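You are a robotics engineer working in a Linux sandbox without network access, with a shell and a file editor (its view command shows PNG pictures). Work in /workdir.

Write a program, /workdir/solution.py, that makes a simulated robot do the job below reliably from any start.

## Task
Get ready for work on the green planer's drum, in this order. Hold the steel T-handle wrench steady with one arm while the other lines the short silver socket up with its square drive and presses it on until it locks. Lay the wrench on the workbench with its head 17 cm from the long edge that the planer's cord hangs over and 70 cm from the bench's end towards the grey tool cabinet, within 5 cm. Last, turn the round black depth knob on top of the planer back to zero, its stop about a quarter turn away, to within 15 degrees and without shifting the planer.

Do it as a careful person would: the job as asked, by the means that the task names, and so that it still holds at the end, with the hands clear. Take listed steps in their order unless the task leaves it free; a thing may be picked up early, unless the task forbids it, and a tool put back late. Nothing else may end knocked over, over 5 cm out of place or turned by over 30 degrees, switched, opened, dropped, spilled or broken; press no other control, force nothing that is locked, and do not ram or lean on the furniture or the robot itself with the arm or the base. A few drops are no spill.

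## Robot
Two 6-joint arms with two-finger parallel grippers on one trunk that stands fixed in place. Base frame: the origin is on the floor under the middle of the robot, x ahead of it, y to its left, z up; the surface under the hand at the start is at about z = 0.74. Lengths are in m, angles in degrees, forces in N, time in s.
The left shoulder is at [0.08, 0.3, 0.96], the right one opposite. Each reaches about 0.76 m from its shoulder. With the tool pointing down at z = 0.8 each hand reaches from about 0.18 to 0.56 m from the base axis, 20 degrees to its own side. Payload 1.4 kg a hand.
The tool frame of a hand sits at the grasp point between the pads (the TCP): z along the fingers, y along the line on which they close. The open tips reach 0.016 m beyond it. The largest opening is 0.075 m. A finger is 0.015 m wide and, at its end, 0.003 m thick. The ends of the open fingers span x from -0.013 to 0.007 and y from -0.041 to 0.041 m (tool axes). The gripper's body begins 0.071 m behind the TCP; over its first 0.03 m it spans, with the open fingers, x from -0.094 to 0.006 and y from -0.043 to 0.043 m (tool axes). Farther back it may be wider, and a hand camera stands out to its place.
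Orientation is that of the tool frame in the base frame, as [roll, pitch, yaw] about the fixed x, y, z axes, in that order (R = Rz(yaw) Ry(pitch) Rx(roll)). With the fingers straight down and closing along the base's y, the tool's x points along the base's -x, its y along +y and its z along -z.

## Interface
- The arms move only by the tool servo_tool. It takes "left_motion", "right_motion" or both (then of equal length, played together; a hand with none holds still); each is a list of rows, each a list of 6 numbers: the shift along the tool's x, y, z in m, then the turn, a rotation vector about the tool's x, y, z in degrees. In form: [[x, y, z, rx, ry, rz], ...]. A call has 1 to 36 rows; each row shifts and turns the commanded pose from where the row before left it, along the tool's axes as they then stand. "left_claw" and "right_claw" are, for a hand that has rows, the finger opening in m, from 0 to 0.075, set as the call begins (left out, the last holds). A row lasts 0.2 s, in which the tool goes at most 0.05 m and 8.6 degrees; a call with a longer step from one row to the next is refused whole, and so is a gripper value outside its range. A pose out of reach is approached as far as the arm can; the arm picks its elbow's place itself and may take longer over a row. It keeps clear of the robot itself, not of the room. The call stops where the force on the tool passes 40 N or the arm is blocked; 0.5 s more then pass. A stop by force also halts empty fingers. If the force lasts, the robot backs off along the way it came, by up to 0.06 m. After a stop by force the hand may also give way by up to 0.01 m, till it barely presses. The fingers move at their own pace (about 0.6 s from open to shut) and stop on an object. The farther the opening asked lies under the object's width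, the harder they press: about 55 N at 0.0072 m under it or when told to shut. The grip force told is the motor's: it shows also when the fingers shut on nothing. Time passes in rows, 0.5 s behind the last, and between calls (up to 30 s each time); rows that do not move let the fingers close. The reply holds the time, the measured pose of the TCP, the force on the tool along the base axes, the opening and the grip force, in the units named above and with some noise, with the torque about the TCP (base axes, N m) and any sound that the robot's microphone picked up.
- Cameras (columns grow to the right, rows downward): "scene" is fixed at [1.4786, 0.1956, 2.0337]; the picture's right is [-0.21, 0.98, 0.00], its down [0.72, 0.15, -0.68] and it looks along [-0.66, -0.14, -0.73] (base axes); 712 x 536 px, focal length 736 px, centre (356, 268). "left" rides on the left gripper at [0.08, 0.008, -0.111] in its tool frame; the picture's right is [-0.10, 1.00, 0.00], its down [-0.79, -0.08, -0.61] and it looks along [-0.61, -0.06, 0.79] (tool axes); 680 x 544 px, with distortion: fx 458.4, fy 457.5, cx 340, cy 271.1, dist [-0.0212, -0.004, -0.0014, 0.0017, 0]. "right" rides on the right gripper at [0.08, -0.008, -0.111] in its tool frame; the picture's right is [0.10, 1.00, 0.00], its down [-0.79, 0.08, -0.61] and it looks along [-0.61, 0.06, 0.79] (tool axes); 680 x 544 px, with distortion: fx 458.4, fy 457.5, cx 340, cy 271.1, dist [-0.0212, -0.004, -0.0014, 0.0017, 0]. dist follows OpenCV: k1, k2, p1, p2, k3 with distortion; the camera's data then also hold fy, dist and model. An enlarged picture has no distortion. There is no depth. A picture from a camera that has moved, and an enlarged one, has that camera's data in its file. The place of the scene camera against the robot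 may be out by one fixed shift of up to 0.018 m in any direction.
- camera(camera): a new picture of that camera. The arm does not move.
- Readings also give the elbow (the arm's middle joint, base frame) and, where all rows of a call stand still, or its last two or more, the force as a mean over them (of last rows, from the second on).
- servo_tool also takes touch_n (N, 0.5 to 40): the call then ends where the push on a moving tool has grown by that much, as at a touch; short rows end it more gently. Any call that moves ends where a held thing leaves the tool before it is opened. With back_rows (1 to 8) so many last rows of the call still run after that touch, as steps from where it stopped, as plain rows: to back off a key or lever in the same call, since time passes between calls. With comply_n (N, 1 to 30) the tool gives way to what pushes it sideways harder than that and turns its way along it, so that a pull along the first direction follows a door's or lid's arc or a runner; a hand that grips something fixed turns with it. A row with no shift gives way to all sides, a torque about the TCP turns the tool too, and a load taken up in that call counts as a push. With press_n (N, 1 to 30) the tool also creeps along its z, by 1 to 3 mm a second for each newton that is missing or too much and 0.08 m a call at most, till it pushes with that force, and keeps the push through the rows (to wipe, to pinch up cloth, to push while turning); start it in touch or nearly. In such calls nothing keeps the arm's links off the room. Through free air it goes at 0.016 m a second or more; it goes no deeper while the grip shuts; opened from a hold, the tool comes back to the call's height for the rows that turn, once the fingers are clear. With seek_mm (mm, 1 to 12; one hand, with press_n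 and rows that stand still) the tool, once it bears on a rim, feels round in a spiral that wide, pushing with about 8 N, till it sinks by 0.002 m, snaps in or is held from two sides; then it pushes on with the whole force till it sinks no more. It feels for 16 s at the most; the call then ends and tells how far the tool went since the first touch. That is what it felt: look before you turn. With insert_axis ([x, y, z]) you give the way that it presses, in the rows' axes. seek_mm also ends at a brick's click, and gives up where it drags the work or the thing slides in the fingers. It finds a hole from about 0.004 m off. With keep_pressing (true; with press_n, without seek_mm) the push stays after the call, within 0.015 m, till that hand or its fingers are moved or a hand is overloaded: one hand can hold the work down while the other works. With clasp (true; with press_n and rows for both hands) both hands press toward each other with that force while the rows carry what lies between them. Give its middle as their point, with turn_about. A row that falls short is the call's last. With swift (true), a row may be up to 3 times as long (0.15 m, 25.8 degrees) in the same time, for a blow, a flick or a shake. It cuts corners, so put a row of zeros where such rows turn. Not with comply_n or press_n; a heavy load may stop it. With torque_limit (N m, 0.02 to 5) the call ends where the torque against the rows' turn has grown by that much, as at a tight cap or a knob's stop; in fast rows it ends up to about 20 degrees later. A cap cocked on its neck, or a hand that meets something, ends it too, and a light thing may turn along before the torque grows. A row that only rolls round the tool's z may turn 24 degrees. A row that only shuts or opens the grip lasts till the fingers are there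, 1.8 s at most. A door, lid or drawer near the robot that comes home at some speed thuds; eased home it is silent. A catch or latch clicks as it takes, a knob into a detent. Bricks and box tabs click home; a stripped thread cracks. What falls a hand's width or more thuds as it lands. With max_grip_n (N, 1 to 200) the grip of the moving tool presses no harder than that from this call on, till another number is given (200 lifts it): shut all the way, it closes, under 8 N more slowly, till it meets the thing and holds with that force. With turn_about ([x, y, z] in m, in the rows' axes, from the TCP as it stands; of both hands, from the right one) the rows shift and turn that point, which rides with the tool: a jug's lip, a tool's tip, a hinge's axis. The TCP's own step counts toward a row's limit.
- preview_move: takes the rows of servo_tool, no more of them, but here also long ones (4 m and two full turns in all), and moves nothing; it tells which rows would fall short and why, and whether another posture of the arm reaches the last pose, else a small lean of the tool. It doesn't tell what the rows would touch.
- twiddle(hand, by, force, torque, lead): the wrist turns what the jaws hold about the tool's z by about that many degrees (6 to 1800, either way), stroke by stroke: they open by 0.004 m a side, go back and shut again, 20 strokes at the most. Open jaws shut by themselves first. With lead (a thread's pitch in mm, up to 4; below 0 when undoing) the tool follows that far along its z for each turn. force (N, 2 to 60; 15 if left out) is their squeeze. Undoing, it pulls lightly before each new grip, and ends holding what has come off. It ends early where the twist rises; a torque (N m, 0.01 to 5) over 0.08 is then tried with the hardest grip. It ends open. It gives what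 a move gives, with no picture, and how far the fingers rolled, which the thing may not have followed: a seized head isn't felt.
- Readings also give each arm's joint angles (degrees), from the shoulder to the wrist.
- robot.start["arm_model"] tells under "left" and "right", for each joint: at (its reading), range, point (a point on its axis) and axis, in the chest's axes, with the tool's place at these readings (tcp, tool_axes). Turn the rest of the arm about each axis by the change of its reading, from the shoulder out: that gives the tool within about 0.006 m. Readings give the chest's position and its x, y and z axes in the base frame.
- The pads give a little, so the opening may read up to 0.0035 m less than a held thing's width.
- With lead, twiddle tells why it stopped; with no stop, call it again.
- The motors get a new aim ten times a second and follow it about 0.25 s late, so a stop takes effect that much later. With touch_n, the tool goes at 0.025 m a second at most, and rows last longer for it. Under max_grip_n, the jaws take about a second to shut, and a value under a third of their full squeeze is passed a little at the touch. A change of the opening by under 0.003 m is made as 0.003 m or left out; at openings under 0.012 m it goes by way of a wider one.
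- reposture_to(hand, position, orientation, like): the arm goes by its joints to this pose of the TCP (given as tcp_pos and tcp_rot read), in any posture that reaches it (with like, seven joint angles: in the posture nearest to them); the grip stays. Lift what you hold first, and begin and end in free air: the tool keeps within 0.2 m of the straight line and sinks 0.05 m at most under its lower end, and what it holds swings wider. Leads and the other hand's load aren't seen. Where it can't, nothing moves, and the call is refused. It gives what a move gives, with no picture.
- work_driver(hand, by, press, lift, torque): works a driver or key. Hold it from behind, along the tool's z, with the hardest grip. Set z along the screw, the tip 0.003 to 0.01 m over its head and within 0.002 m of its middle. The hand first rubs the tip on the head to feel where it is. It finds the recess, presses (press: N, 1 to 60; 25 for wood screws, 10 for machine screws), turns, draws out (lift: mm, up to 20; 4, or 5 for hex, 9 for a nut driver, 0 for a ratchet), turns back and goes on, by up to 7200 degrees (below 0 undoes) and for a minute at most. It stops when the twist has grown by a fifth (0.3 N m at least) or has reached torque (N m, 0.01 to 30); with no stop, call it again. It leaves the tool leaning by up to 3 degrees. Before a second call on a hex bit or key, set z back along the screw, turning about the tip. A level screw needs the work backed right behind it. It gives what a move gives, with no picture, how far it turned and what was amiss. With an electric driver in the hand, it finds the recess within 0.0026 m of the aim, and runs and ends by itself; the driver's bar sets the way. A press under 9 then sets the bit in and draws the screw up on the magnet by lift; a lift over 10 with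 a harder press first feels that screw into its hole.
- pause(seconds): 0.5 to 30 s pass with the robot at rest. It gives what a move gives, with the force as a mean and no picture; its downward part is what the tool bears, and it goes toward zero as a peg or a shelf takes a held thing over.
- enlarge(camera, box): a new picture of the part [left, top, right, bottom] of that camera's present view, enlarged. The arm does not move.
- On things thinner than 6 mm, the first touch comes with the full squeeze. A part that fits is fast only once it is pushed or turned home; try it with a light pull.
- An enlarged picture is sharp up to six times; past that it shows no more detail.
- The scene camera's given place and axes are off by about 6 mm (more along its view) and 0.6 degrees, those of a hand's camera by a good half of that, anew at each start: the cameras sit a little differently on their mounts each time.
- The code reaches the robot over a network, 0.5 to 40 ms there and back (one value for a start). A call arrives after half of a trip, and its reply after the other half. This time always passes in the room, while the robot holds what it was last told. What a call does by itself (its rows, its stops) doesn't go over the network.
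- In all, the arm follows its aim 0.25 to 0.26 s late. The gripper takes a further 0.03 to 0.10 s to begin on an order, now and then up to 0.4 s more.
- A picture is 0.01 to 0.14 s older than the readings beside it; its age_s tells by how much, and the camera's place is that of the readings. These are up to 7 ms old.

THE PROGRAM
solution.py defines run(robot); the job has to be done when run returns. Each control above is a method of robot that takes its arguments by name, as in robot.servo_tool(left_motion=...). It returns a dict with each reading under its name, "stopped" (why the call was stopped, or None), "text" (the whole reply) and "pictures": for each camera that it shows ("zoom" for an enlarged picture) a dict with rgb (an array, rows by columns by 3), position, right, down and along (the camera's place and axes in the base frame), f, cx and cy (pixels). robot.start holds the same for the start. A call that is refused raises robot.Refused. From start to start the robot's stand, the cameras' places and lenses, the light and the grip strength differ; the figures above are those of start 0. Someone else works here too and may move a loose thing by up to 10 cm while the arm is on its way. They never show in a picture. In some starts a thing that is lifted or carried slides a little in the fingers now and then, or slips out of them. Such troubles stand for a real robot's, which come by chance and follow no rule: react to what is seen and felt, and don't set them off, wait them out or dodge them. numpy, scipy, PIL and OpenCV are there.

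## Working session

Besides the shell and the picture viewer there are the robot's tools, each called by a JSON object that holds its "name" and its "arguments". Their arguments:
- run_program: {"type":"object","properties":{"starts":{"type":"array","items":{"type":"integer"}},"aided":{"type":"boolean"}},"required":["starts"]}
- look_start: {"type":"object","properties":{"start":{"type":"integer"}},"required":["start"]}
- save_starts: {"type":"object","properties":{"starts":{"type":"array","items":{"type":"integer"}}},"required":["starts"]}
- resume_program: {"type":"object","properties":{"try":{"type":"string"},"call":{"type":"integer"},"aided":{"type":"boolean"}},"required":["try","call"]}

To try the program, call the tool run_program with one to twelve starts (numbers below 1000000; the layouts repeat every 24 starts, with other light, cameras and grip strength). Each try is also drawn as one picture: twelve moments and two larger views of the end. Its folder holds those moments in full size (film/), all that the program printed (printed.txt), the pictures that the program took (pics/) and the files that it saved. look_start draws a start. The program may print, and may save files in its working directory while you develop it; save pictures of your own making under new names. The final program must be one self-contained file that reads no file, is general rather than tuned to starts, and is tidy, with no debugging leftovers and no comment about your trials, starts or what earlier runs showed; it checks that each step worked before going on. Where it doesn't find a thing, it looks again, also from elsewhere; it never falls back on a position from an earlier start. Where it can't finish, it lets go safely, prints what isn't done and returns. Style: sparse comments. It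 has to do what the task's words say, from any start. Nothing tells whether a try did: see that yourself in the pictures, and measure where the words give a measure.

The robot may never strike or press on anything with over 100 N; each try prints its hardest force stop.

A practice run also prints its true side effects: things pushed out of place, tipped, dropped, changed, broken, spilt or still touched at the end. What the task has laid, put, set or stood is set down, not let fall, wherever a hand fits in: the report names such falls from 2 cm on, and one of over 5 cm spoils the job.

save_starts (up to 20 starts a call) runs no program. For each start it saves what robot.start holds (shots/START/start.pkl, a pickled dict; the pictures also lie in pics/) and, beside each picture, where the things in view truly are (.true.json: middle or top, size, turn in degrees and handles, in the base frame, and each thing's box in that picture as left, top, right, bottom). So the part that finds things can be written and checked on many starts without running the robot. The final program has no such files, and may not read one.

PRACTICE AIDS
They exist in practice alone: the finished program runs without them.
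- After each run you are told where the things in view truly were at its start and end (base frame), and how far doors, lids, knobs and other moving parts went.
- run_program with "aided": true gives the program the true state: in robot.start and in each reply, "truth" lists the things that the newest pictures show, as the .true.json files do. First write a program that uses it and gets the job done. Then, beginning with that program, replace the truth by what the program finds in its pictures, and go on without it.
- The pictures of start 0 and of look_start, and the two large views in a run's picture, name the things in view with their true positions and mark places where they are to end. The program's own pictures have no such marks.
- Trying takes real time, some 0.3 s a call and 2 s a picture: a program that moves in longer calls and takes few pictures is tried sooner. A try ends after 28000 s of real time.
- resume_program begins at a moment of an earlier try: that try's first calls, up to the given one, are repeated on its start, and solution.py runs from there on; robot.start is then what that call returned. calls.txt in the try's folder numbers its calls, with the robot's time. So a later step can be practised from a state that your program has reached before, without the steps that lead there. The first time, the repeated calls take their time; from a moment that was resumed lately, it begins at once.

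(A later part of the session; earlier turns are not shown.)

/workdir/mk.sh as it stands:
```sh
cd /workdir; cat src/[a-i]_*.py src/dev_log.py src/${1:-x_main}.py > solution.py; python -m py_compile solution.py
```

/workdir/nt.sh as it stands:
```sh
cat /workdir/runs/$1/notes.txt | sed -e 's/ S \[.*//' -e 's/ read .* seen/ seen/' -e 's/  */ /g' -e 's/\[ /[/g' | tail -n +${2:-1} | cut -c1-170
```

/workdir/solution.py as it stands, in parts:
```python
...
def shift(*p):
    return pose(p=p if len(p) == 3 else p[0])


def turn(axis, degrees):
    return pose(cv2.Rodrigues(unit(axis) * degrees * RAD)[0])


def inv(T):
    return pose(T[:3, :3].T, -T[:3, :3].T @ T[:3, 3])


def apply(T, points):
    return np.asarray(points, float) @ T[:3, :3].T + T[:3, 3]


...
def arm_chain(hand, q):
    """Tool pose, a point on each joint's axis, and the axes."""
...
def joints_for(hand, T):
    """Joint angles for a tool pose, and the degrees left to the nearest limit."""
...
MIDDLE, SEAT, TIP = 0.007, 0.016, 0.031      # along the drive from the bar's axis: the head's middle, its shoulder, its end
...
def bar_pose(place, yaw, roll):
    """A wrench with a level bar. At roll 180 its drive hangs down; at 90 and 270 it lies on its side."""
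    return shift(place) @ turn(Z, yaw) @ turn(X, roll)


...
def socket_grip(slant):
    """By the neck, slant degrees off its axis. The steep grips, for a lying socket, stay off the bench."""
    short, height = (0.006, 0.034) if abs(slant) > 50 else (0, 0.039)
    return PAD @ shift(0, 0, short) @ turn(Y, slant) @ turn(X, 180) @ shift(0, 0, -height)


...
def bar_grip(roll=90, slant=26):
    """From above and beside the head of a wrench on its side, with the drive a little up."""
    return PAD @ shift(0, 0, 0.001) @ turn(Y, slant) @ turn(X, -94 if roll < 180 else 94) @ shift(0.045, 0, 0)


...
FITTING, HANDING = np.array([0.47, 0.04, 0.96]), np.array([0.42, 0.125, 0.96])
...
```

View /workdir/runs/043_start0/film.png

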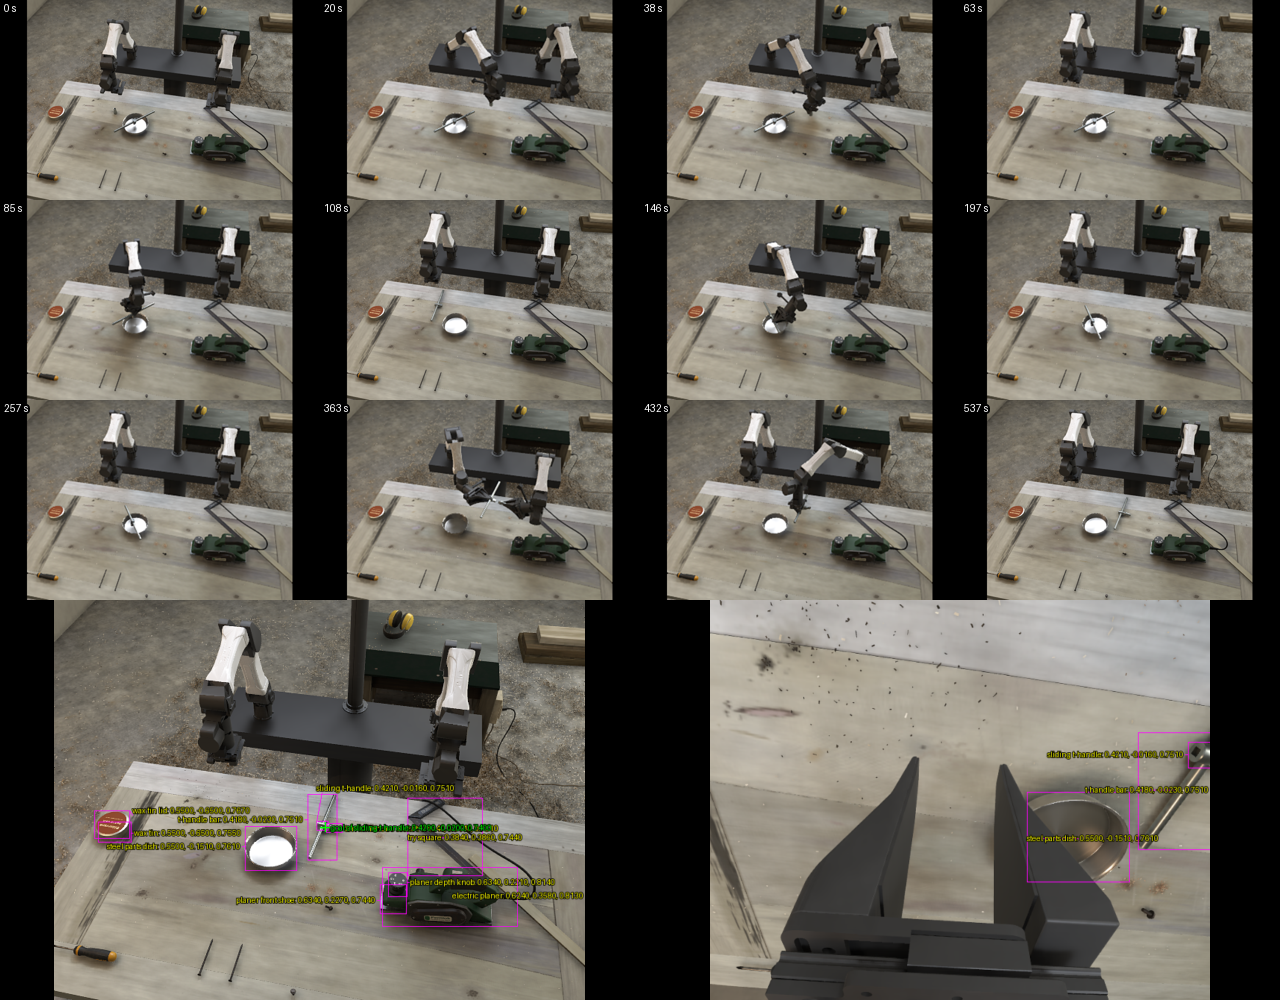

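```bash
cd /workdir && cat src/b_body.py src/h_fit.py
```

```text
# ---------------------------------------------------------------- moving

STIFFNESS = np.array([80, 80, 80, 20, 20, 10]) * RAD    # N m per degree
STICTION = np.array([0.25, 0.75, 0.4, 0.45, 0.3, 0.25])  # degrees by which a joint trails its aim
OPEN = 0.075


class Trouble(Exception):
    pass


def eased(n):
    t = np.arange(1, n + 1) / n
    return t * t * (3 - 2 * t)


def yielding(hand, q, force, point):
    """Degrees by which the joints' aims must lead so that a point of the tool exerts a force."""
    T, points, axes = arm_chain(hand, q)
    return (axes * np.cross(apply(T, point) - points, force)).sum(1) / STIFFNESS


def rows_for(A, B, pace):
    distance, angle = gap(A, B)
    return int(3 + 2 * min(distance / 0.01, 1) + max(distance / 0.03, angle / 5.5) / pace)


class Body:
    """Both arms. Their soft joints rest off their aims, so the aims lead the wanted poses by friction and load."""

    def __init__(self, robot):
        self.robot, self.reply = robot, robot.start
        self.aim = {h: self.tool(h) for h in SIDE}
        self.want, self.home = dict(self.aim), dict(self.aim)
        self.rest = {h: self.joints(h) for h in SIDE}
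        self.trim = {h: np.zeros(6) for h in SIDE}
        self.lead = {h: np.zeros(6) for h in SIDE}
        self.load = {h: (0, np.zeros(3)) for h in SIDE}
        self.held, self.heard = {}, ""
        self.views = {c: View(p) for c, p in robot.start["pictures"].items()}
        self.correction = {"scene": np.eye(4), **{h: self.calibrate(h) for h in SIDE}}
        self.mount = {h: inv(self.tool(h)) @ self.views[h].T @ self.correction[h] for h in SIDE}

    def calibrate(self, hand):
        """Corrects the given place of a hand's camera by where it sees its own fingers."""
        view, T = self.views[hand], self.tool(hand)
        fit = search(view, finger_shape(self.width(hand)), T, 0.014, [0.006] * 3 + [0.4] * 3, scales=np.linspace(0.9, 1.1, 5))
        return inv(view.T) @ T @ inv(fit.T) @ view.T if fit.score > 0.5 else np.eye(4)

    def tool(self, hand):
        return tool_pose(self.reply, hand)

    def joints(self, hand):
        return joints_for(hand, self.tool(hand))[0]

    def width(self, hand):
        return self.reply[hand + "_grip_width"]

    def free(self):
        return [h for h in SIDE if h not in self.held]

    def take_in(self, reply):
        self.reply = reply
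        self.heard += str(reply.get("heard") or "")

    def play(self, aims, **options):
        """Runs the hands through equally long lists of joint aims."""
        poses = {h: [self.aim[h]] + [arm_chain(h, q)[0] for q in path] for h, path in aims.items()}
        rows = {h: [] for h in aims}
        for i in range(len(next(iter(aims.values())))):
            n = 1 + int(max(np.max(np.divide(gap(p[i], p[i + 1]), (0.049, 8.5))) for p in poses.values()))
            for h, p in poses.items():
                parts = [blend(p[i], p[i + 1], k / n) for k in range(n + 1)]
                rows[h] += [twist(inv(a) @ b).tolist() for a, b in zip(parts, parts[1:])]
        for i in range(0, len(next(iter(rows.values()))), 36):
            self.take_in(self.robot.servo_tool(**{h + "_motion": r[i:i + 36] for h, r in rows.items()}, **options))
            if self.reply["stopped"] or "would meet" in self.reply["text"]:
                for h in aims:
                    self.aim[h] = self.want[h] = self.tool(h)
                    self.rest[h] = self.joints(h)
                raise Trouble(f"a move was stopped: {self.reply['stopped'] or 'the robot is in its own way'}")
        self.aim.update({h: p[-1] for h, p in poses.items()})

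    def follow(self, paths, pushes=None, **options):
        """Takes the hands through equally long lists of poses. pushes: for each pose, a force and its tool point."""
        aims = {}
        for h, path in paths.items():
            aims[h] = []
            weight, centre = self.load[h]
            for i, T in enumerate(path):
                q, spare = joints_for(h, T)
                if spare < 0:
                    raise Trouble("a pose is out of reach")
                q = q + self.trim[h] + yielding(h, q, weight * Z, centre) + (yielding(h, q, *pushes[h][i]) if pushes else 0)
                self.lead[h] = np.clip(self.lead[h] + np.clip((q - self.rest[h]) / 0.1, -1.2, 1.2), -1, 1)
                self.rest[h] = q
                aims[h].append(q + STICTION * self.lead[h])
            aims[h] += [aims[h][-1], self.rest[h] + STICTION * self.lead[h] / 2]
            self.want[h] = path[-1]
        self.play(aims, **options)

    def move(self, hand, *poses, pace=1.0, claw=None, about=np.eye(4)):
        """Straight moves of a frame that rides with the tool; poses are those of the tool."""
        path, last = [], self.want[hand]
        for T in poses:
            path += [blend(last @ about, T @ about, t) @ inv(about) for t in eased(rows_for(last, T, pace))]
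            last = T
        self.follow({hand: path}, **({} if claw is None else {hand + "_claw": claw}))

    def swing(self, hand, T, claw=None):
        """A move by the joints, for large turns of the wrist."""
        a, b = joints_for(hand, self.want[hand])[0], joints_for(hand, T)[0]
        n = max(rows_for(self.want[hand], T, 1.0), int(np.abs(b - a).max() / 6))
        path = [arm_chain(hand, a + t * (b - a))[0] for t in eased(n)]
        self.follow({hand: path}, **({} if claw is None else {hand + "_claw": claw}))

    def settle(self, hand):
        """Trims the aims until the free hand rests where it is wanted."""
        for _ in range(3):
            distance, angle = gap(self.tool(hand), self.want[hand])
            if distance < 0.0025 and angle < 1.2:
                break
            q = joints_for(hand, self.want[hand])[0]
            step = 0.75 * np.clip(q - self.joints(hand), -2, 2)
            self.trim[hand] += step
            self.follow({hand: [arm_chain(hand, q - (1 - t) * step)[0] for t in (0.1, 0.3, 0.55, 0.8, 1)]})

    def park(self, hand):
        self.trim[hand] = np.zeros(6)
        self.swing(hand, shift(-0.03, 0, 0.06) @ self.home[hand])

    def claw(self, hand, width, force=200):
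        self.play({hand: [joints_for(hand, self.aim[hand])[0]] * 5}, max_grip_n=force, **{hand + "_claw": width})

    def lower(self, hand, T):
        """Goes down to about pose T, until the bench bears what the hand holds."""
        lags = []
        for depth in np.arange(-0.008, 0.05, 0.004):
            self.move(hand, shift(0, 0, -depth) @ T, pace=0.4)
            lags.append(self.tool(hand)[2, 3] - self.want[hand][2, 3])
            if lags[-1] > max(min(lags), 0) + 0.004:
                return
        raise Trouble("the bench was not felt")

    def camera_pose(self, camera):
        return self.tool(camera) @ self.mount[camera] if camera in SIDE else self.views[camera].T

    def look(self, camera, points, margin):
        """An enlarged view that holds the points, with a margin in m around them."""
        whole = self.views[camera]
        whole.T = self.camera_pose(camera)
        pixels = whole.project(points)
        r = margin * whole.f / np.linalg.norm(np.asarray(points) - whole.T[:3, 3], axis=1, keepdims=True)
        low, high = (pixels - r).min(0), (pixels + r).max(0)
        half = np.clip(((high - low) / whole.size).max(), 1 / 6, 1) * whole.size / 2
        middle = np.clip((low + high) / 2, half, whole.size - half)
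        box = np.r_[middle - half, middle + half].round().astype(int).tolist()
        return View(self.robot.enlarge(camera=camera, box=box)["pictures"]["zoom"], self.correction[camera])


# ---------------------------------------------------------------- pressing the socket on

class Fitter(Handler):
    """The right hand holds the wrench and the left the socket. Places by the drive are in mm, along its axes."""

    def __init__(self, robot):
        super().__init__(robot)
        self.link, self.roll = np.eye(4), 0

    def held_wrench(self, length=75):
        return in_fingers(wrench_shape(True, length), self.held["right"], self.width("right"))

    def held_socket(self, mouth=False):
        return in_fingers(socket_shape(mouth, True), self.held["left"], self.width("left"))

    def drive(self):
        """The tip of the wrench's drive, in the left arm's reckoning."""
        return self.thing("right") @ self.link @ shift(0, 0, TIP)

    def seated(self):
        """The wrench's pose in the frame of the locked socket."""
        return turn(Z, -90 - self.roll) @ shift(0, 0, -SEAT)

    def left_for(self, drive, v):
        return drive @ untwist(np.r_[np.multiply(v[:3], MM), v[3:6]]) @ turn(Z, 90 + self.roll) @ inv(self.held["left"])

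    def relative(self):
        v = twist(inv(self.drive()) @ self.thing("left") @ turn(Z, -90 - self.roll))
        return np.r_[v[:3] / MM, v[3:]]

    def peek(self, place, reach):
        """The right camera looks under the bar into the socket's mouth; gives how far its square is turned, if seen."""
        self.move("left", self.left_for(self.drive(), (*place, 0, 0, 0)), about=self.held["left"])
        W, S = self.thing("right"), self.thing("right") @ inv(self.thing("right") @ self.link) @ self.thing("left")
        view = self.close_view("right", [W[:3, 3], apply(W, [0.03, 0, 0]), S[:3, 3]], 0.025 + 0.7 * reach)
        wrench = search(view, self.held_wrench(), W, 0.01, [0.003] * 3 + [2, 4, 5], tilts((0,), (-6, -2, 2, 6), (-6, -2, 2, 6)), (0.96, 1, 1.04))
        view.covers += [moved_hull(wrench.T, h) for h in wrench_shape(length=BAR / MM).hulls]
        shape = self.held_socket(mouth=True)
        socket = search(view, shape, S, reach, [0.008] * 3 + [4, 4, 8], tilts((-3, 3), (-3, 3), range(-45, 45, 15)), 1 + np.linspace(-3, 3, 3) * reach)
        square, angles = Shape().polygon(4, 12.97, 0), np.arange(-45, 45, 2)
        votes = [edge_terms(view, square, socket.T @ turn(Z, a), 6, 1, 2)[1].max(1).mean() for a in angles]
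        seen = socket.T @ turn(Z, angles[np.argmax(votes)])
        socket = refine(view, shape, seen, seen, [0.002] * 3 + [3, 3, 3], 9, (2, 1))
        self.note("peek", place, wrench.score, socket.score, max(votes), np.median(votes), "W", tw(inv(W) @ wrench.T), "S", tw(inv(S) @ socket.T),
                  view=view, fits=[(self.held_wrench(), wrench.T), (shape, socket.T)])
        if wrench.score < 0.25 or socket.score < 0.5:
            return None
        self.held["right"] = inv(self.tool("right")) @ wrench.T
        relative, expected = inv(wrench.T) @ socket.T, heading((inv(W) @ S)[:3, 0])
        off = wrap(heading(relative[:3, 0]), 90)
        self.link = inv(wrench.T) @ self.thing("left") @ inv(relative @ turn(Z, wrap(expected - heading(relative[:3, 0]))))
        self.roll = wrap(expected - 90 - off + 43, 90) - 43
        self.note("peeked", "off", off, "roll", self.roll, "link", tw(self.link))
        return off

    def sight(self, reach=0.012):
        """The left camera measures socket and drive against each other."""
        W, S, before = self.thing("right") @ self.link, self.thing("left"), self.relative()
        view = self.close_view("left", [W[:3, 3], apply(S, 0.04 * Z)], 0.01 + reach)
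        socket = search(view, self.held_socket(), S, 0.01, [0.004] * 3 + [3, 3, 0.01], scales=(0.97, 1, 1.03), spins=range(-6, 7, 3))
        view.covers += [moved_hull(socket.T, h) for h in socket_shape().hulls]
        head = search(view, self.held_wrench(20), W, reach, [0.005] * 3 + [3, 3, 3], scales=(0.96, 1, 1.04), spins=range(-8, 9, 2))
        wrench = polish(view, self.held_wrench(), head.T, W, [0.004] * 3 + [4, 4, 4])
        self.note("sight", socket.score, head.score, wrench.score, "W", tw(inv(W) @ wrench.T), "S", tw(inv(S) @ socket.T),
                  view=view, fits=[(self.held_wrench(), wrench.T), (self.held_socket(), socket.T)])
        if min(socket.score, head.score) < 0.3 or wrench.score < 0.5:
            raise Trouble("socket and drive were not seen together")
        self.held["left"] = inv(self.tool("left")) @ socket.T
        self.link = inv(self.thing("right")) @ wrench.T
        self.roll += self.relative()[5] - before[5]
        self.note("seen", self.relative().round(1))
        return self.relative()

    def steer(self, drive, start, *keys):
        """Leads the socket through keys: rows, then its place, its turn and the force on it, in the drive's axes."""
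        states = [np.array(start, float)]
        for rows, *key in keys:
            states += list(np.linspace(states[-1], np.concatenate(key), rows + 1)[1:])
        points = {"left": self.held["left"][:3, 3], "right": apply(self.held["right"], TIP * Z)}
        self.follow({"left": [self.left_for(drive, v) for v in states[1:]], "right": [self.want["right"]] * (len(states) - 1)},
                    {h: [(SIDE[h] * drive[:3, :3] @ v[6:], points[h]) for v in states[1:]] for h in SIDE})
        self.note("steer", self.relative().round(1), self.reply["left_force"], self.reply["right_force"], self.heard)
        return states[-1]

    def catch(self, corner):
        """Dips one corner of the drive into the tilted mouth, slides its walls against it and rights the socket."""
        side = np.r_[corner, 0]
        tilt = 9 * np.cross(Z, side)
        above = np.r_[4.5 * side + 5 * Z, tilt, 0, 0, 0]
        for _ in range(3):
            self.move("left", self.left_for(self.drive(), above), about=self.held["left"])
            self.settle("left")
            if np.abs(self.sight()[:3] - above[:3]).max() < 2:
                break
        drive, against = self.drive(), -3 * side - 3 * Z
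        state = self.steer(drive, above, (6, 4.5 * side - Z, tilt, -2.5 * Z), (7, -2 * Z, tilt, against),
                           (2, -2 * Z, tilt + 5 * Z, against), (3, -2 * Z, tilt - 5 * Z, against), (2, -2 * Z, tilt, against))
        state = self.steer(drive, state, (8, -5 * Z, -0.3 * tilt, -2 * side - 5 * Z),
                           *[(2, -10 * Z, 3 * level(a), -6 * Z) for a in (0, 90, 180, 270)], (1, -10 * Z, 0 * Z, -6 * Z))
        return drive, state

    def press(self, drive, state):
        """Presses the socket home and tries it with a light pull; tells whether it held."""
        for push, wobble in ((20, 0), (24, 2), (29, 2), (34, 3)):
            keys = [(2, -15 * Z, wobble * level(a), -push * Z) for a in (0, 120, 240) if wobble]
            state = self.steer(drive, state, *keys, (1 if wobble else 6, -15 * Z, 0 * Z, -push * Z))
            if "snap" in self.heard or self.relative()[2] < -45:
                break
        state = self.steer(drive, state, (6, -15 * Z, 0 * Z, 0 * Z))
        seat = self.relative()[2] * Z
        state = self.steer(drive, state, (4, seat, 0 * Z, 6 * Z))
        held = self.relative()[2] < seat[2] + 12 and "pop" not in self.heard
        state = self.steer(drive, state, (4, seat, 0 * Z, 0 * Z))
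        return held and ("snap" in self.heard or self.sight()[2] < -14), state

    def align(self):
        """Brings the socket before the drive with their squares matched."""
        self.link, self.roll = np.eye(4), -25
        self.swing("left", self.left_for(self.drive(), (0, -20, 75, 0, 0, 0)))
        self.settle("left")
        places = iter([(-4, -34, 38), (-18, -48, 34), (10, -22, 34), (10, -46, 34), (-18, -22, 34)])
        off = None
        for _ in range(7):
            off = self.peek(next(places, (0, -28, 40)), 0.028) if off is None else self.peek((0, -28, 40), 0.014)
            if off is not None and abs(off) < 12:
                self.move("left", self.left_for(self.drive(), (0, 0, 25, 0, 0, 0)), self.left_for(self.drive(), (0, 0, 13, 0, 0, 0)), about=self.held["left"])
                return self.sight(0.018)
        raise Trouble("the socket's mouth was not seen")

    def join(self):
        corners = sorted([(1, -1), (-1, -1), (1, 1), (-1, 1)], key=lambda c: -min(10, joints_for(
            "left", self.left_for(self.drive(), (0, 0, 0, -9 * c[1], 9 * c[0], 0)))[1]))
        for corner in corners:
            self.heard = ""
            drive, state = self.catch(corner)
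            place = self.relative()
            self.note("caught", corner, place)
            if -24 < place[2] < -8 and np.hypot(*place[:2]) < 11:
                locked, state = self.press(drive, state)
                if locked:
                    self.link = inv(self.thing("right")) @ self.thing("left") @ self.seated()
                    return
            self.heard = ""
            self.steer(drive, state, (4, state[:3], 0 * Z, 0 * Z), (8, 15 * Z, 0 * Z, 0 * Z))
            self.sight(0.018)
        raise Trouble("the socket did not go on")
```

```bash
cd /workdir && export OMP_NUM_THREADS=1; sh nt.sh 043_start0 | sed -n '/CHECKPOINT wrench/,/bar width/p' | cut -c1-170; cat mg.py; python mg.py '043_*'; python mg.py '039_*'; python mg.py '041_*'; cat src/a_geom.py
```

```text
104 346.1 CHECKPOINT wrench
108 355.1 peek (-4 -34 38) 0.59 0.80 0.97 0.51 W [2.7 -0.4 2.2 -0.4 -4.4 3.5]
108 355.1 peeked off -16.25 roll -8.95 link [-4.4 -5.5 -2.1 6.8 -0.8 -3.6]
110 358.8 peek (0 -28 40) 0.58 0.78 0.96 0.44 W [0.2 -0.2 -0.3 0.2 0. 0. ]
110 358.8 peeked off -4.78 roll -3.97 link [-3.1 -2.6 0.3 9.7 -0.3 -3.6]
112 363.2 sight 0.57 0.47 0.61 W [-3.4 -13.1 -3.3 -7. 1.1 2.8]
112 363.2 seen [2.1 0.1 17.5 4.8 -1.3 0. ]
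114 366.2 sight 0.55 0.52 0.68 W [0.9 3.1 1. -0.2 -0.2 -0.4]
114 366.2 seen [3.6 -9.6 3.2 5.7 10.1 -0. ]
116 369.0 sight 0.54 0.53 0.71 W [-0.7 -0.9 1.9 0.1 0.2 0.1]
116 369.0 seen [5. -2.8 2.4 8.3 8.8 0.1]
118 371.6 sight 0.54 0.52 0.69 W [0.3 0. -0.3 -0. -0. 0.1]
118 371.6 seen [4.1 -4. 5.1 8.9 9.2 0.1]
119 377.8 steer [-2.7 3.1 -9. 8.3 8.9 0.8] [4.5, 3.7, -2.7] [1.8, -1.4, 1.6] 
120 382.2 steer [-0.2 -0.3 -18.3 1.6 -1.1 0.4] [2.1, 3.6, -1.3] [-1.0, -4.0, -2.5] 
120 382.2 caught (1 -1) [-0.209 -0.266 -18.262 1.587 -1.106 0.397]
121 384.3 steer [-1.8 -0.2 -26.6 0.4 -1.1 0.1] [1.8, 17.1, -1.5] [-4.4, -17.7, -4.1] snap
122 386.5 steer [0.5 -1.2 -15.5 0.6 0.5 0.1] [-0.7, 0.8, -0.2] [0.5, 0.2, -2.5] snap
123 388.2 steer [1.7 -1.7 -10.9 0.6 1. 0.1] [-2.4, -5.4, 0.0] [2.8, 6.2, -6.4] snap
124 390.0 steer [0.8 -0.8 -15.8 0.6 0.3 0.3] [-2.8, 0.5, -1.8] [-5.5, -2.0, -1.5] snap
124 390.0 CHECKPOINT fitted
125 392.1 TROUBLE laying the wrench in its place a pose is out of reach
132 409.0 spot left 0.44 [-8.9 -3.1 -4.2 2.7 1.7 1.6]
134 412.1 spot left 0.47 [1.2 0.2 2.2 0.7 0.3 -0.3]
136 416.7 bar width 0.0118 [0.5 0.2 -1.1 -0.1 -0. -0.4]
import pickle,glob,sys,collections
M=collections.defaultdict(list)
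for p in sys.argv[1:]:
    for f in sorted(glob.glob(f'runs/{p}/margins.pkl')):
        for k,v in pickle.load(open(f,'rb')).items(): M[k].append(v)
for k,v in sorted(M.items(),key=lambda kv:min(kv[1])):
    if min(v)[0]<16: print(*k,'joint',min(v)[1],*['%.0f'%a for a,_ in sorted(v)[:12]])
regain.withdraw left joint 4 -7
lay_wrench.hand_over left joint 4 -2 22
outlooks.view_from right joint 4 3
outlooks.park right joint 4 3
lay_wrench.hand_over right joint 4 8 9
assemble.align left joint 4 8 11
hand_over.park right joint 4 9 9
join.catch left joint 4 10 12
assemble.get_wrench left joint 4 11 11
lay_wrench.hand_over right joint 4 8 8 8 8 8 8
hand_over.park right joint 4 9 9 9 9 9 9
assemble.get_wrench left joint 4 9 10 10 11 11 11
join.catch left joint 6 9 10 13 14 14 23
assemble.align left joint 4 9 10 10 11 11 11
zero_knob.turn_knob left joint 3 11 15 17 17 18 18
turn_knob.park left joint 3 16 16 17 17 18 18
zero_knob.turn_knob left joint 3 -16 18 18 18
regain.withdraw left joint 4 2 9
regain.park left joint 4 2 9
lay_wrench.hand_over right joint 4 7 8 8 8
hand_over.park right joint 4 8 8 9 9
assemble.get_wrench left joint 4 11 11 11 11
assemble.align left joint 4 11 11 21 22
regain left joint 4 11 11
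join.catch left joint 6 12 14 17 18
import re
from contextlib import suppress
from itertools import chain

import cv2
import numpy as np
from scipy.ndimage import gaussian_filter1d, maximum_filter, uniform_filter1d
from scipy.spatial import ConvexHull
from scipy.spatial.transform import Rotation

X, Y, Z = np.eye(3)
RAD = np.pi / 180
SIDE = {"left": 1, "right": -1}


# ---------------------------------------------------------------- geometry

def unit(v):
    v = np.asarray(v, float)
    return v / (np.linalg.norm(v, axis=-1, keepdims=True) + 1e-12)


def pose(R=np.eye(3), p=(0, 0, 0)):
    T = np.eye(4)
    T[:3, :3], T[:3, 3] = R, p
    return T


def shift(*p):
    return pose(p=p if len(p) == 3 else p[0])


def turn(axis, degrees):
    return pose(cv2.Rodrigues(unit(axis) * degrees * RAD)[0])


def inv(T):
    return pose(T[:3, :3].T, -T[:3, :3].T @ T[:3, 3])


def apply(T, points):
    return np.asarray(points, float) @ T[:3, :3].T + T[:3, 3]


def frame(p, z, x):
    z = unit(z)
    x = unit(x - z * (x @ z))
    return pose(np.c_[x, np.cross(z, x), z], p)


def rotvec(T):
    return Rotation.from_matrix(T[:3, :3]).as_rotvec() / RAD


def twist(T):
    """Shift in m and rotation vector in degrees."""
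    return np.r_[T[:3, 3], rotvec(T)]


def untwist(v):
    return pose(cv2.Rodrigues(np.asarray(v[3:6], float) * RAD)[0], v[:3])


def gap(A, B):
    v = twist(inv(A) @ B)
    return np.linalg.norm(v[:3]), np.linalg.norm(v[3:])


def blend(A, B, t):
    return A @ untwist(t * twist(inv(A) @ B))


def wrap(angle, period=360):
    return (angle + period / 2) % period - period / 2


def heading(v):
    return np.arctan2(v[1], v[0]) / RAD


def level(degrees):
    return np.array([np.cos(degrees * RAD), np.sin(degrees * RAD), 0])


# ---------------------------------------------------------------- arm kinematics

UPPER, FORE, FORE_BEND, LINK = 0.264, 0.2523, 13.75, 0.074
WRIST_TO_TCP = np.array([0.0442, 0, 0.1665])
Q_LOW = np.array([-148, -88, 20, -88, -88, -118])
Q_HIGH = np.array([148, 118, 175, 88, 88, 118])


def arm_root(hand):
    return np.array([0.06, 0.3 * SIDE[hand], 0.96])


def arm_chain(hand, q):
    """Tool pose, a point on each joint's axis, and the axes."""
    out, across = level(q[0]), level(q[0] + 90)
    points = [arm_root(hand), arm_root(hand) + 0.02 * out]
    pitch = q[1] + q[2] + q[3]
    for length, a in ((UPPER, q[1]), (FORE, q[1] + q[2] - FORE_BEND), (LINK, pitch)):
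        points.append(points[-1] + length * (np.sin(a * RAD) * out + np.cos(a * RAD) * Z))
    wrist = shift(points[-1]) @ turn(Z, q[0]) @ turn(Y, pitch) @ turn(X, q[4])
    axes = [Z, across, across, across, wrist[:3, 0], wrist[:3, 2]]
    return wrist @ turn(Z, q[5]) @ shift(WRIST_TO_TCP), np.array(points + points[-1:]), np.array(axes)


def joints_for(hand, T):
    """Joint angles for a tool pose, and the degrees left to the nearest limit."""
    w = apply(T, -WRIST_TO_TCP) - arm_root(hand)
    yaw = heading(w)
    M = turn(Z, -yaw)[:3, :3] @ T[:3, :3]
    pitch = np.arctan2(M[0, 2], M[2, 2]) % (2 * np.pi)
    r = np.hypot(w[0], w[1]) - 0.02 - LINK * np.sin(pitch)
    h = w[2] - LINK * np.cos(pitch)
    span = np.hypot(r, h)
    bend = np.arccos(np.clip((span ** 2 - UPPER ** 2 - FORE ** 2) / (2 * UPPER * FORE), -1, 1))
    lift = np.arctan2(r, h) - np.arctan2(FORE * np.sin(bend), UPPER + FORE * np.cos(bend))
    q = np.array([0, lift, bend, pitch - lift - bend, -np.arcsin(np.clip(M[1, 2], -1, 1)),
                  np.arctan2(M[1, 0], M[1, 1])]) / RAD + [yaw, 0, FORE_BEND, -FORE_BEND, 0, 0]
    spare = min((q - Q_LOW).min(), (Q_HIGH - q).min()) - 1000 * max(0, span - UPPER - FORE)
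    return q, spare


def tool_pose(reply, hand):
    R = Rotation.from_euler("xyz", reply[hand + "_tcp_rot"], degrees=True).as_matrix()
    return pose(R, reply[hand + "_tcp_pos"])
```

```bash
cd /workdir && export OMP_NUM_THREADS=1; sh mk.sh; cat > /tmp/t1.py <<'E'
import sys; sys.path.insert(0,'/workdir')
from solution import *
W=bar_pose(FITTING,172,90)
for slant in (40,30):
  for lk in (-7,0,7):
    print('slant',slant,'link',lk)
    for roll in (-43,-25,-10,0,15,30,47):
        D=W@turn(X,lk)@shift(0,0,TIP)
        T=D@shift(0,0,-0.015)@turn(Z,90+roll)@inv(socket_grip(slant))
        out=[joints_for('left',T)[1]]
        for a,b,u in ((0.03,0.04,0),(0.04,0.02,0),(0.045,0,0),(0.04,0.0,0.02),(0.03,0.02,0.03)):
            out.append(joints_for('left',shift(a*W[:3,2]+u*Z)@T@shift(0,0,-b))[1])
        print(roll,np.round(out), np.round(joints_for('left',T)[0]))
E
python /tmp/t1.py; for r in runs/039_* runs/041_* runs/043_*; do sh nt.sh $(basename $r) | grep -e "socket grip left" -e peeked | cut -c1-90 | tail -3; done
```

```text
slant 40 link -7
-43 [35. 38. 38. 39. 40. 39.] [ -7.  20. 108.  14.  45. -83.]
-25 [33. 35. 38. 41. 38. 33.] [ -8.  26.  93.  39.  44. -85.]
-10 [29. 14. 18. 22. 19. 13.] [ -8.  34.  79.  59.  43. -88.]
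0 [16.  0.  4.  9.  5. -1.] [ -8.  40.  68.  72.  43. -90.]
15 [ -5. -33. -20. -12. -17. -35.] [ -8.  52.  48.  93.  43. -92.]
30 [-39. -74. -62. -48. -56. -72.] [ -8.  72.  14. 121.  44. -94.]
47 [ -77. -112.  -98.  -84.  -90. -108.] [ -7.  76.  14. 133.  45. -97.]
slant 40 link 0
-43 [30. 31. 32. 33. 33. 33.] [ -6.  23. 112.   4.  51. -88.]
-25 [31. 35. 35. 35. 35. 35.] [ -6.  28.  97.  32.  51. -87.]
-10 [31. 17. 20. 25. 22. 16.] [ -6.  36.  82.  54.  50. -87.]
0 [19.  1.  5. 10.  7.  1.] [ -6.  42.  71.  69.  50. -87.]
15 [ -3. -28. -19. -12. -16. -28.] [ -6.  54.  52.  91.  50. -88.]
30 [-37. -73. -62. -49. -55. -71.] [ -6.  75.  14. 123.  49. -88.]
47 [ -78. -113. -100.  -86.  -91. -108.] [ -7.  79.  14. 135.  49. -88.]
slant 40 link 7
-43 [23. 25. 25. 27. 27. 26.] [ -5.  26. 116.  -8.  57. -95.]
-25 [27. 28. 28. 28. 28. 28.] [ -5.  30. 101.  24.  58. -91.]
-10 [31. 18. 21. 26. 24. 18.] [ -5.  37.  85.  50.  57. -87.]
0 [22.  1.  5. 10.  8.  2.] [ -5.  44.  74.  66.  57. -85.]
15 [ -4. -28. -21. -14. -17. -27.] [ -5.  56.  53.  92.  56. -82.]
30 [-40. -75. -65. -52. -57. -72.] [ -6.  79.  14. 125.  55. -80.]
47 [ -82. -116. -104.  -91.  -95. -109.] [ -6.  83.  14. 139.  53. -79.]
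slant 30 link -7
-43 [32. 28. 28. 29. 29. 29.] [ -5.  27. 102.  18.  56. -78.]
-25 [34. 29. 32. 32. 32. 29.] [ -6.  32.  91.  40.  54. -81.]
-10 [30. 11. 15. 20. 17. 11.] [ -6.  38.  79.  58.  53. -84.]
0 [19. -0.  4.  9.  6. -1.] [ -6.  42.  71.  69.  53. -86.]
15 [  1. -21. -15.  -9. -12. -21.] [ -6.  51.  57.  87.  53. -90.]
30 [-18. -55. -44. -29. -36. -53.] [ -6.  61.  40. 106.  53. -93.]
47 [-50. -86. -75. -62. -67. -82.] [ -6.  77.  14. 131.  53. -96.]
slant 30 link 0
-43 [26. 21. 22. 22. 23. 22.] [ -5.  29. 107.   6.  62. -85.]
-25 [27. 25. 25. 25. 25. 25.] [ -5.  34.  94.  33.  61. -84.]
-10 [28. 12. 15. 21. 18. 12.] [ -5.  40.  82.  54.  60. -83.]
0 [20. -1.  3.  8.  5. -1.] [ -5.  45.  73.  68.  60. -84.]
15 [  0. -23. -17. -11. -14. -22.] [ -5.  53.  59.  88.  59. -84.]
30 [-21. -58. -48. -33. -38. -55.] [ -5.  65.  41. 109.  58. -85.]
47 [-56. -90. -79. -67. -71. -85.] [ -5.  81.  14. 136.  58. -86.]
slant 30 link 7
-43 [20. 15. 15. 16. 17. 16.] [ -4.  32. 112. -11.  68. -95.]
-25 [20. 18. 18. 18. 18. 18.] [ -4.  36.  98.  23.  68. -88.]
-10 [21. 10. 14. 20. 19. 12.] [ -4.  42.  85.  50.  67. -83.]
0 [21. -5. -1.  5.  3. -3.] [ -4.  48.  75.  67.  67. -80.]
15 [ -3. -28. -23. -16. -19. -26.] [ -4.  58.  58.  91.  65. -77.]
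30 [-27. -65. -55. -42. -48. -60.] [ -5.  70.  38. 115.  64. -75.]
47 [-65. -97. -87. -75. -78. -90.] [ -5.  85.  14. 142.  62. -74.]
 25 45.9 socket grip left -55 40 40.08
 48 102.8 peeked off 9.31 roll -34.29 link [-1.8 4.2 2.4 10.4 -3.9 0.8]
 24 44.2 socket grip left -55 40 37.90
 47 102.0 peeked off 4.33 roll -29.66 link [-0.5 -1.5 -3.4 2.3 0.8 -0.3]
 24 43.6 socket grip left -55 40 38.79
 48 104.7 peeked off -2.21 roll -22.79 link [-6.9 -5.5 2.8 3.4 -2.5 0.7]
 23 42.5 socket grip left -55 40 40.08
 49 105.4 peeked off -6.27 roll -18.93 link [-4.1 -1.1 -2.5 7.3 -0.7 -0.1]
 25 45.7 socket grip left -55 40 40.08
 48 102.5 peeked off -2.58 roll -22.67 link [-14. -4.1 5.3 3. 0.1 0.5]
 22 40.1 socket grip left -55 40 40.08
 47 101.7 peeked off -10.04 roll -14.85 link [-14.5 -10.9 -5.3 4.3 -0.2 0.1]
 26 48.3 socket grip left -55 40 40.08
 34 63.6 socket grip left -55 40 40.08
 58 127.3 peeked off 6.33 roll -31.24 link [-5.5 -5.7 -2.6 6.2 1.9 5.1]
 25 45.6 socket grip left -55 40 40.08
 72 142.5 peeked off -0.41 roll -25.01 link [0.1 10.3 3.7 2. 0.9 1.3]
 37 67.5 socket grip left -55 40 40.08
 69 155.8 peeked off -8.45 roll -16.61 link [-6.8 -6.1 -3.1 5. 0.7 0.1]
 22 39.8 socket grip left -55 40 40.08
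 51 111.2 peeked off 0.40 roll -25.19 link [-11.4 -11.1 2.3 4.5 -1.5 2. ]
 24 44.1 socket grip left -55 40 40.08
108 355.1 peeked off -16.25 roll -8.95 link [-4.4 -5.5 -2.1 6.8 -0.8 -3.6]
110 358.8 peeked off -4.78 roll -3.97 link [-3.1 -2.6 0.3 9.7 -0.3 -3.6]
 23 41.4 socket grip left -55 40 40.08
119 287.2 peeked off 2.81 roll -28.70 link [1.7 10.8 6.9 4.1 -1.6 0.1]
```

```bash
cd /workdir && export OMP_NUM_THREADS=1; sed -i 's/for roll in (-43,-25,-10,0,15,30,47)/for roll in (-100,-94,-88,-75,-60,-10,-5,2)/; s/for slant in (40,30)/for slant in (40,)/' /tmp/t1.py; python /tmp/t1.py
```

```text
slant 40 link -7
-100 [14. 11. 12. 14. 18. 19.] [ -6.  31. 131. -74.  53. -79.]
-94 [24. 24. 25. 25. 30. 29.] [ -6.  28. 131. -64.  52. -79.]
-88 [33. 27. 28. 30. 31. 30.] [ -6.  25. 130. -55.  51. -79.]
-75 [39. 30. 31. 33. 33. 32.] [ -7.  20. 126. -33.  49. -79.]
-60 [38. 34. 35. 36. 36. 36.] [ -7.  18. 119. -10.  47. -80.]
-10 [29. 14. 18. 22. 19. 13.] [ -8.  34.  79.  59.  43. -88.]
-5 [23.  8. 11. 16. 12.  6.] [ -8.  37.  74.  65.  43. -89.]
2 [14. -3.  2.  6.  3. -4.] [ -8.  42.  66.  74.  43. -90.]
slant 40 link 0
-100 [ -2. -10.  -7.  -4.  -0.  -1.] [ -6.  40. 130. -90.  52. -91.]
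-94 [ 7.  2.  4.  6. 11. 11.] [ -6.  36. 131. -81.  52. -90.]
-88 [17. 15. 17. 18. 22. 23.] [ -6.  32. 131. -71.  52. -90.]
-75 [29. 26. 27. 29. 30. 29.] [ -6.  26. 129. -49.  52. -89.]
-60 [30. 28. 29. 31. 31. 30.] [ -6.  22. 123. -24.  52. -88.]
-10 [31. 17. 20. 25. 22. 16.] [ -6.  36.  82.  54.  50. -87.]
-5 [27.  9. 13. 17. 14.  8.] [ -6.  39.  77.  61.  50. -87.]
2 [16. -2.  2.  7.  4. -2.] [ -6.  43.  69.  72.  50. -87.]
slant 40 link 7
-100 [-17. -27. -23. -19. -16. -17.] [  -6.   48.  128. -105.   50. -101.]
-94 [ -8. -17. -14. -10.  -7.  -8.] [  -6.   44.  130.  -96.   51. -101.]
-88 [ 0. -6. -3. -1.  3.  3.] [  -6.   40.  131.  -88.   52. -101.]
-75 [18. 20. 20. 19. 19. 19.] [  -6.   33.  131.  -67.   54. -100.]
-60 [20. 24. 25. 25. 25. 26.] [ -5.  27. 126. -40.  55. -98.]
-10 [31. 18. 21. 26. 24. 18.] [ -5.  37.  85.  50.  57. -87.]
-5 [30. 10. 13. 18. 16. 10.] [ -5.  41.  80.  58.  57. -86.]
2 [18. -2.  2.  7.  4. -2.] [ -5.  45.  71.  70.  57. -85.]
```

```bash
cd /workdir && export OMP_NUM_THREADS=1; cat > /tmp/t2.py <<'E'
import sys; sys.path.insert(0,'/workdir')
from solution import *
W0=bar_pose(FITTING,172,90)
pts=np.array([(x,y,z) for x in (-0.013,0.007) for y in (-0.026,0.026) for z in (0.016,-0.03)]+[(0.08,0,-0.111),(-0.094,0,-0.071)])
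for lk in (-3,3,8):
    W=W0@turn(X,lk)
    body=np.r_[apply(W,[(x,0,0) for x in np.arange(-0.12,0.121,0.005)]),apply(W,[(0,0,z) for z in np.arange(0,0.058,0.004)])]
    print('link',lk)
    for roll in (-88,-60,-25,-10,2):
        D=W@shift(0,0,TIP)
        T=D@shift(0,0,-0.015)@turn(Z,90+roll)@inv(socket_grip(40))
        out=[]
        for a,b in ((0.03,0.04),(0.045,0),(0.06,0),(0.05,0.01)):
            R=shift(a*W[:3,2])@T@shift(0,0,-b)
            G=shift(0.04*W[:3,2])@shift(HANDING-FITTING)@W@inv(bar_grip())@shift(0,0,-0.075)
            qa,qb=joints_for('left',R)[0],joints_for('left',G)[0]
            d=min(np.linalg.norm(apply(arm_chain('left',qa+t*(qb-qa))[0],pts)[:,None]-body,axis=2).min() for t in np.linspace(0,1,30))
            out.append('%4.0f/%2.0f'%(joints_for('left',R)[1],d*1000))
        print(roll,*out)
E
python /tmp/t2.py; cat src/d_shapes.py
```

```text
link -3
-88   25/29   26/30   27/32   27/31
-60   30/27   33/22   31/23   31/23
-25   37/38   38/18   38/24   38/26
-10   15/39   23/17   20/25   19/27
2   -2/39    7/17    4/26    3/27
link 3
-88    6/40    9/39    9/42    8/41
-60   26/33   29/30   27/31   27/31
-25   32/40   32/21   32/26   32/28
-10   17/42   26/19   22/27   22/29
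2   -1/41    8/19    5/28    4/29
link 8
-88   -9/49   -4/40   -5/51   -6/49
-60   23/40   23/36   24/40   24/40
-25   27/42   27/23   27/28   27/30
-10   19/43   28/21   24/29   23/31
2   -1/43    8/20    5/29    4/31


# ---------------------------------------------------------------- the things

FROM_EDGE, FROM_END, QUARTER = 0.17, 0.70, 90
BENCH = 0.74
RIM, KNOB_TOP = BENCH + 0.042, BENCH + 0.096
MIDDLE, SEAT, TIP = 0.007, 0.016, 0.031      # along the drive from the bar's axis: the head's middle, its shoulder, its end
RADIUS, BAR, DISH = 0.0108, 0.135, 0.074     # half the size of the head, of the bar and of the dish
LYING = 0.013                                # the height of a lying socket's mouth
FINGER = np.array([(-39.4, 0, -30), (-7.6, 0, 14.8), (3, 0, 14.8), (4, 4.5, 13), (4, 8.5, -9.5), (4, 22.2, -42),
                   (4, 0, -42), (-8, 4.5, 13), (-39.4, 12, -30)])


def finger_shape(width):
    s = Shape()
    for side in (1, -1):
        corners = (FINGER + width / 2 / MM * Y) * [1, side, 1]
        for i in (0, 1, 3, 4):
            s.line(corners[i], corners[i + 1])
    return s


def fingers(T, width):
    return [hull(apply(T, (FINGER * MM + width / 2 * Y) * [1, side, 1])) for side in (1, -1)]


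def socket_shape(mouth=False, held=False):
    """Origin in the square mouth, z towards the hex end."""
    s = Shape().lathe([(0, 9.85), (1, 10.78), (19.3, 10.78), (23.6, 7.68)],
                      [(0, 9.85), (1, 10.78), (6.03 if mouth else 7.13, 10.78)])
    s.lathe([(23.6, 7.68), (43.4, 7.68), (44, 7.06)], [(43.4, 7.68), (44, 7.06)], sides=not held)
    return s.polygon(4, 12.97, 0) if mouth else s


def wrench_shape(held=False, length=50):
    """Origin in the middle of the head, x along the bar, z along the drive."""
    rims = [(-17, 9.8), (-16, 10.77), (15.95, 9.34)]
    s = Shape().lathe(rims[:2] + [(14, 10.77)] + rims[2:], rims, sides=not held)
    s.peg(12.32, 15.95, 30.9, 0.7).polygon(4, 9, -17).lathe([(-length, 6.24), (length, 6.24)], T=turn(Y, 90))
    a = np.linspace(0, 2 * np.pi, 13)
    for side in (-1, 1) if not held else ():
        seam = 1.01 * np.c_[side * np.sqrt(10.77 ** 2 - (6.24 * np.cos(a)) ** 2), 6.24 * np.cos(a), 6.24 * np.sin(a)]
        for p, q in zip(seam, seam[1:]):
            s.line(p, q)
    return s


def fitted_shape(length=50):
    return wrench_shape(length=length).add(socket_shape(), shift(0, 0, SEAT))


def dish_shape():
    """Origin in the middle of the rim."""
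    s = Shape()
    s.rings += [(np.eye(4), 0, DISH), (np.eye(4), 0, DISH - 0.002)]
    return s


def knob_shape():
    """Origin in the middle of the top face."""
    s = Shape().lathe([(-22.2, 13.8), (-14.9, 23.6), (-1.9, 23.6), (0, 22.4)], [(0, 22.4), (-1.9, 23.6), (-14.9, 23.6)])
    s.lathe([(-34.8, 13.8), (-22.2, 13.8)], [(-34.8, 13.8)])
    return s.lathe([(-45.6, 21.1), (-37.6, 21.1), (-34.8, 13.8)], [(-37.6, 21.1), (-45.6, 21.1)])
```

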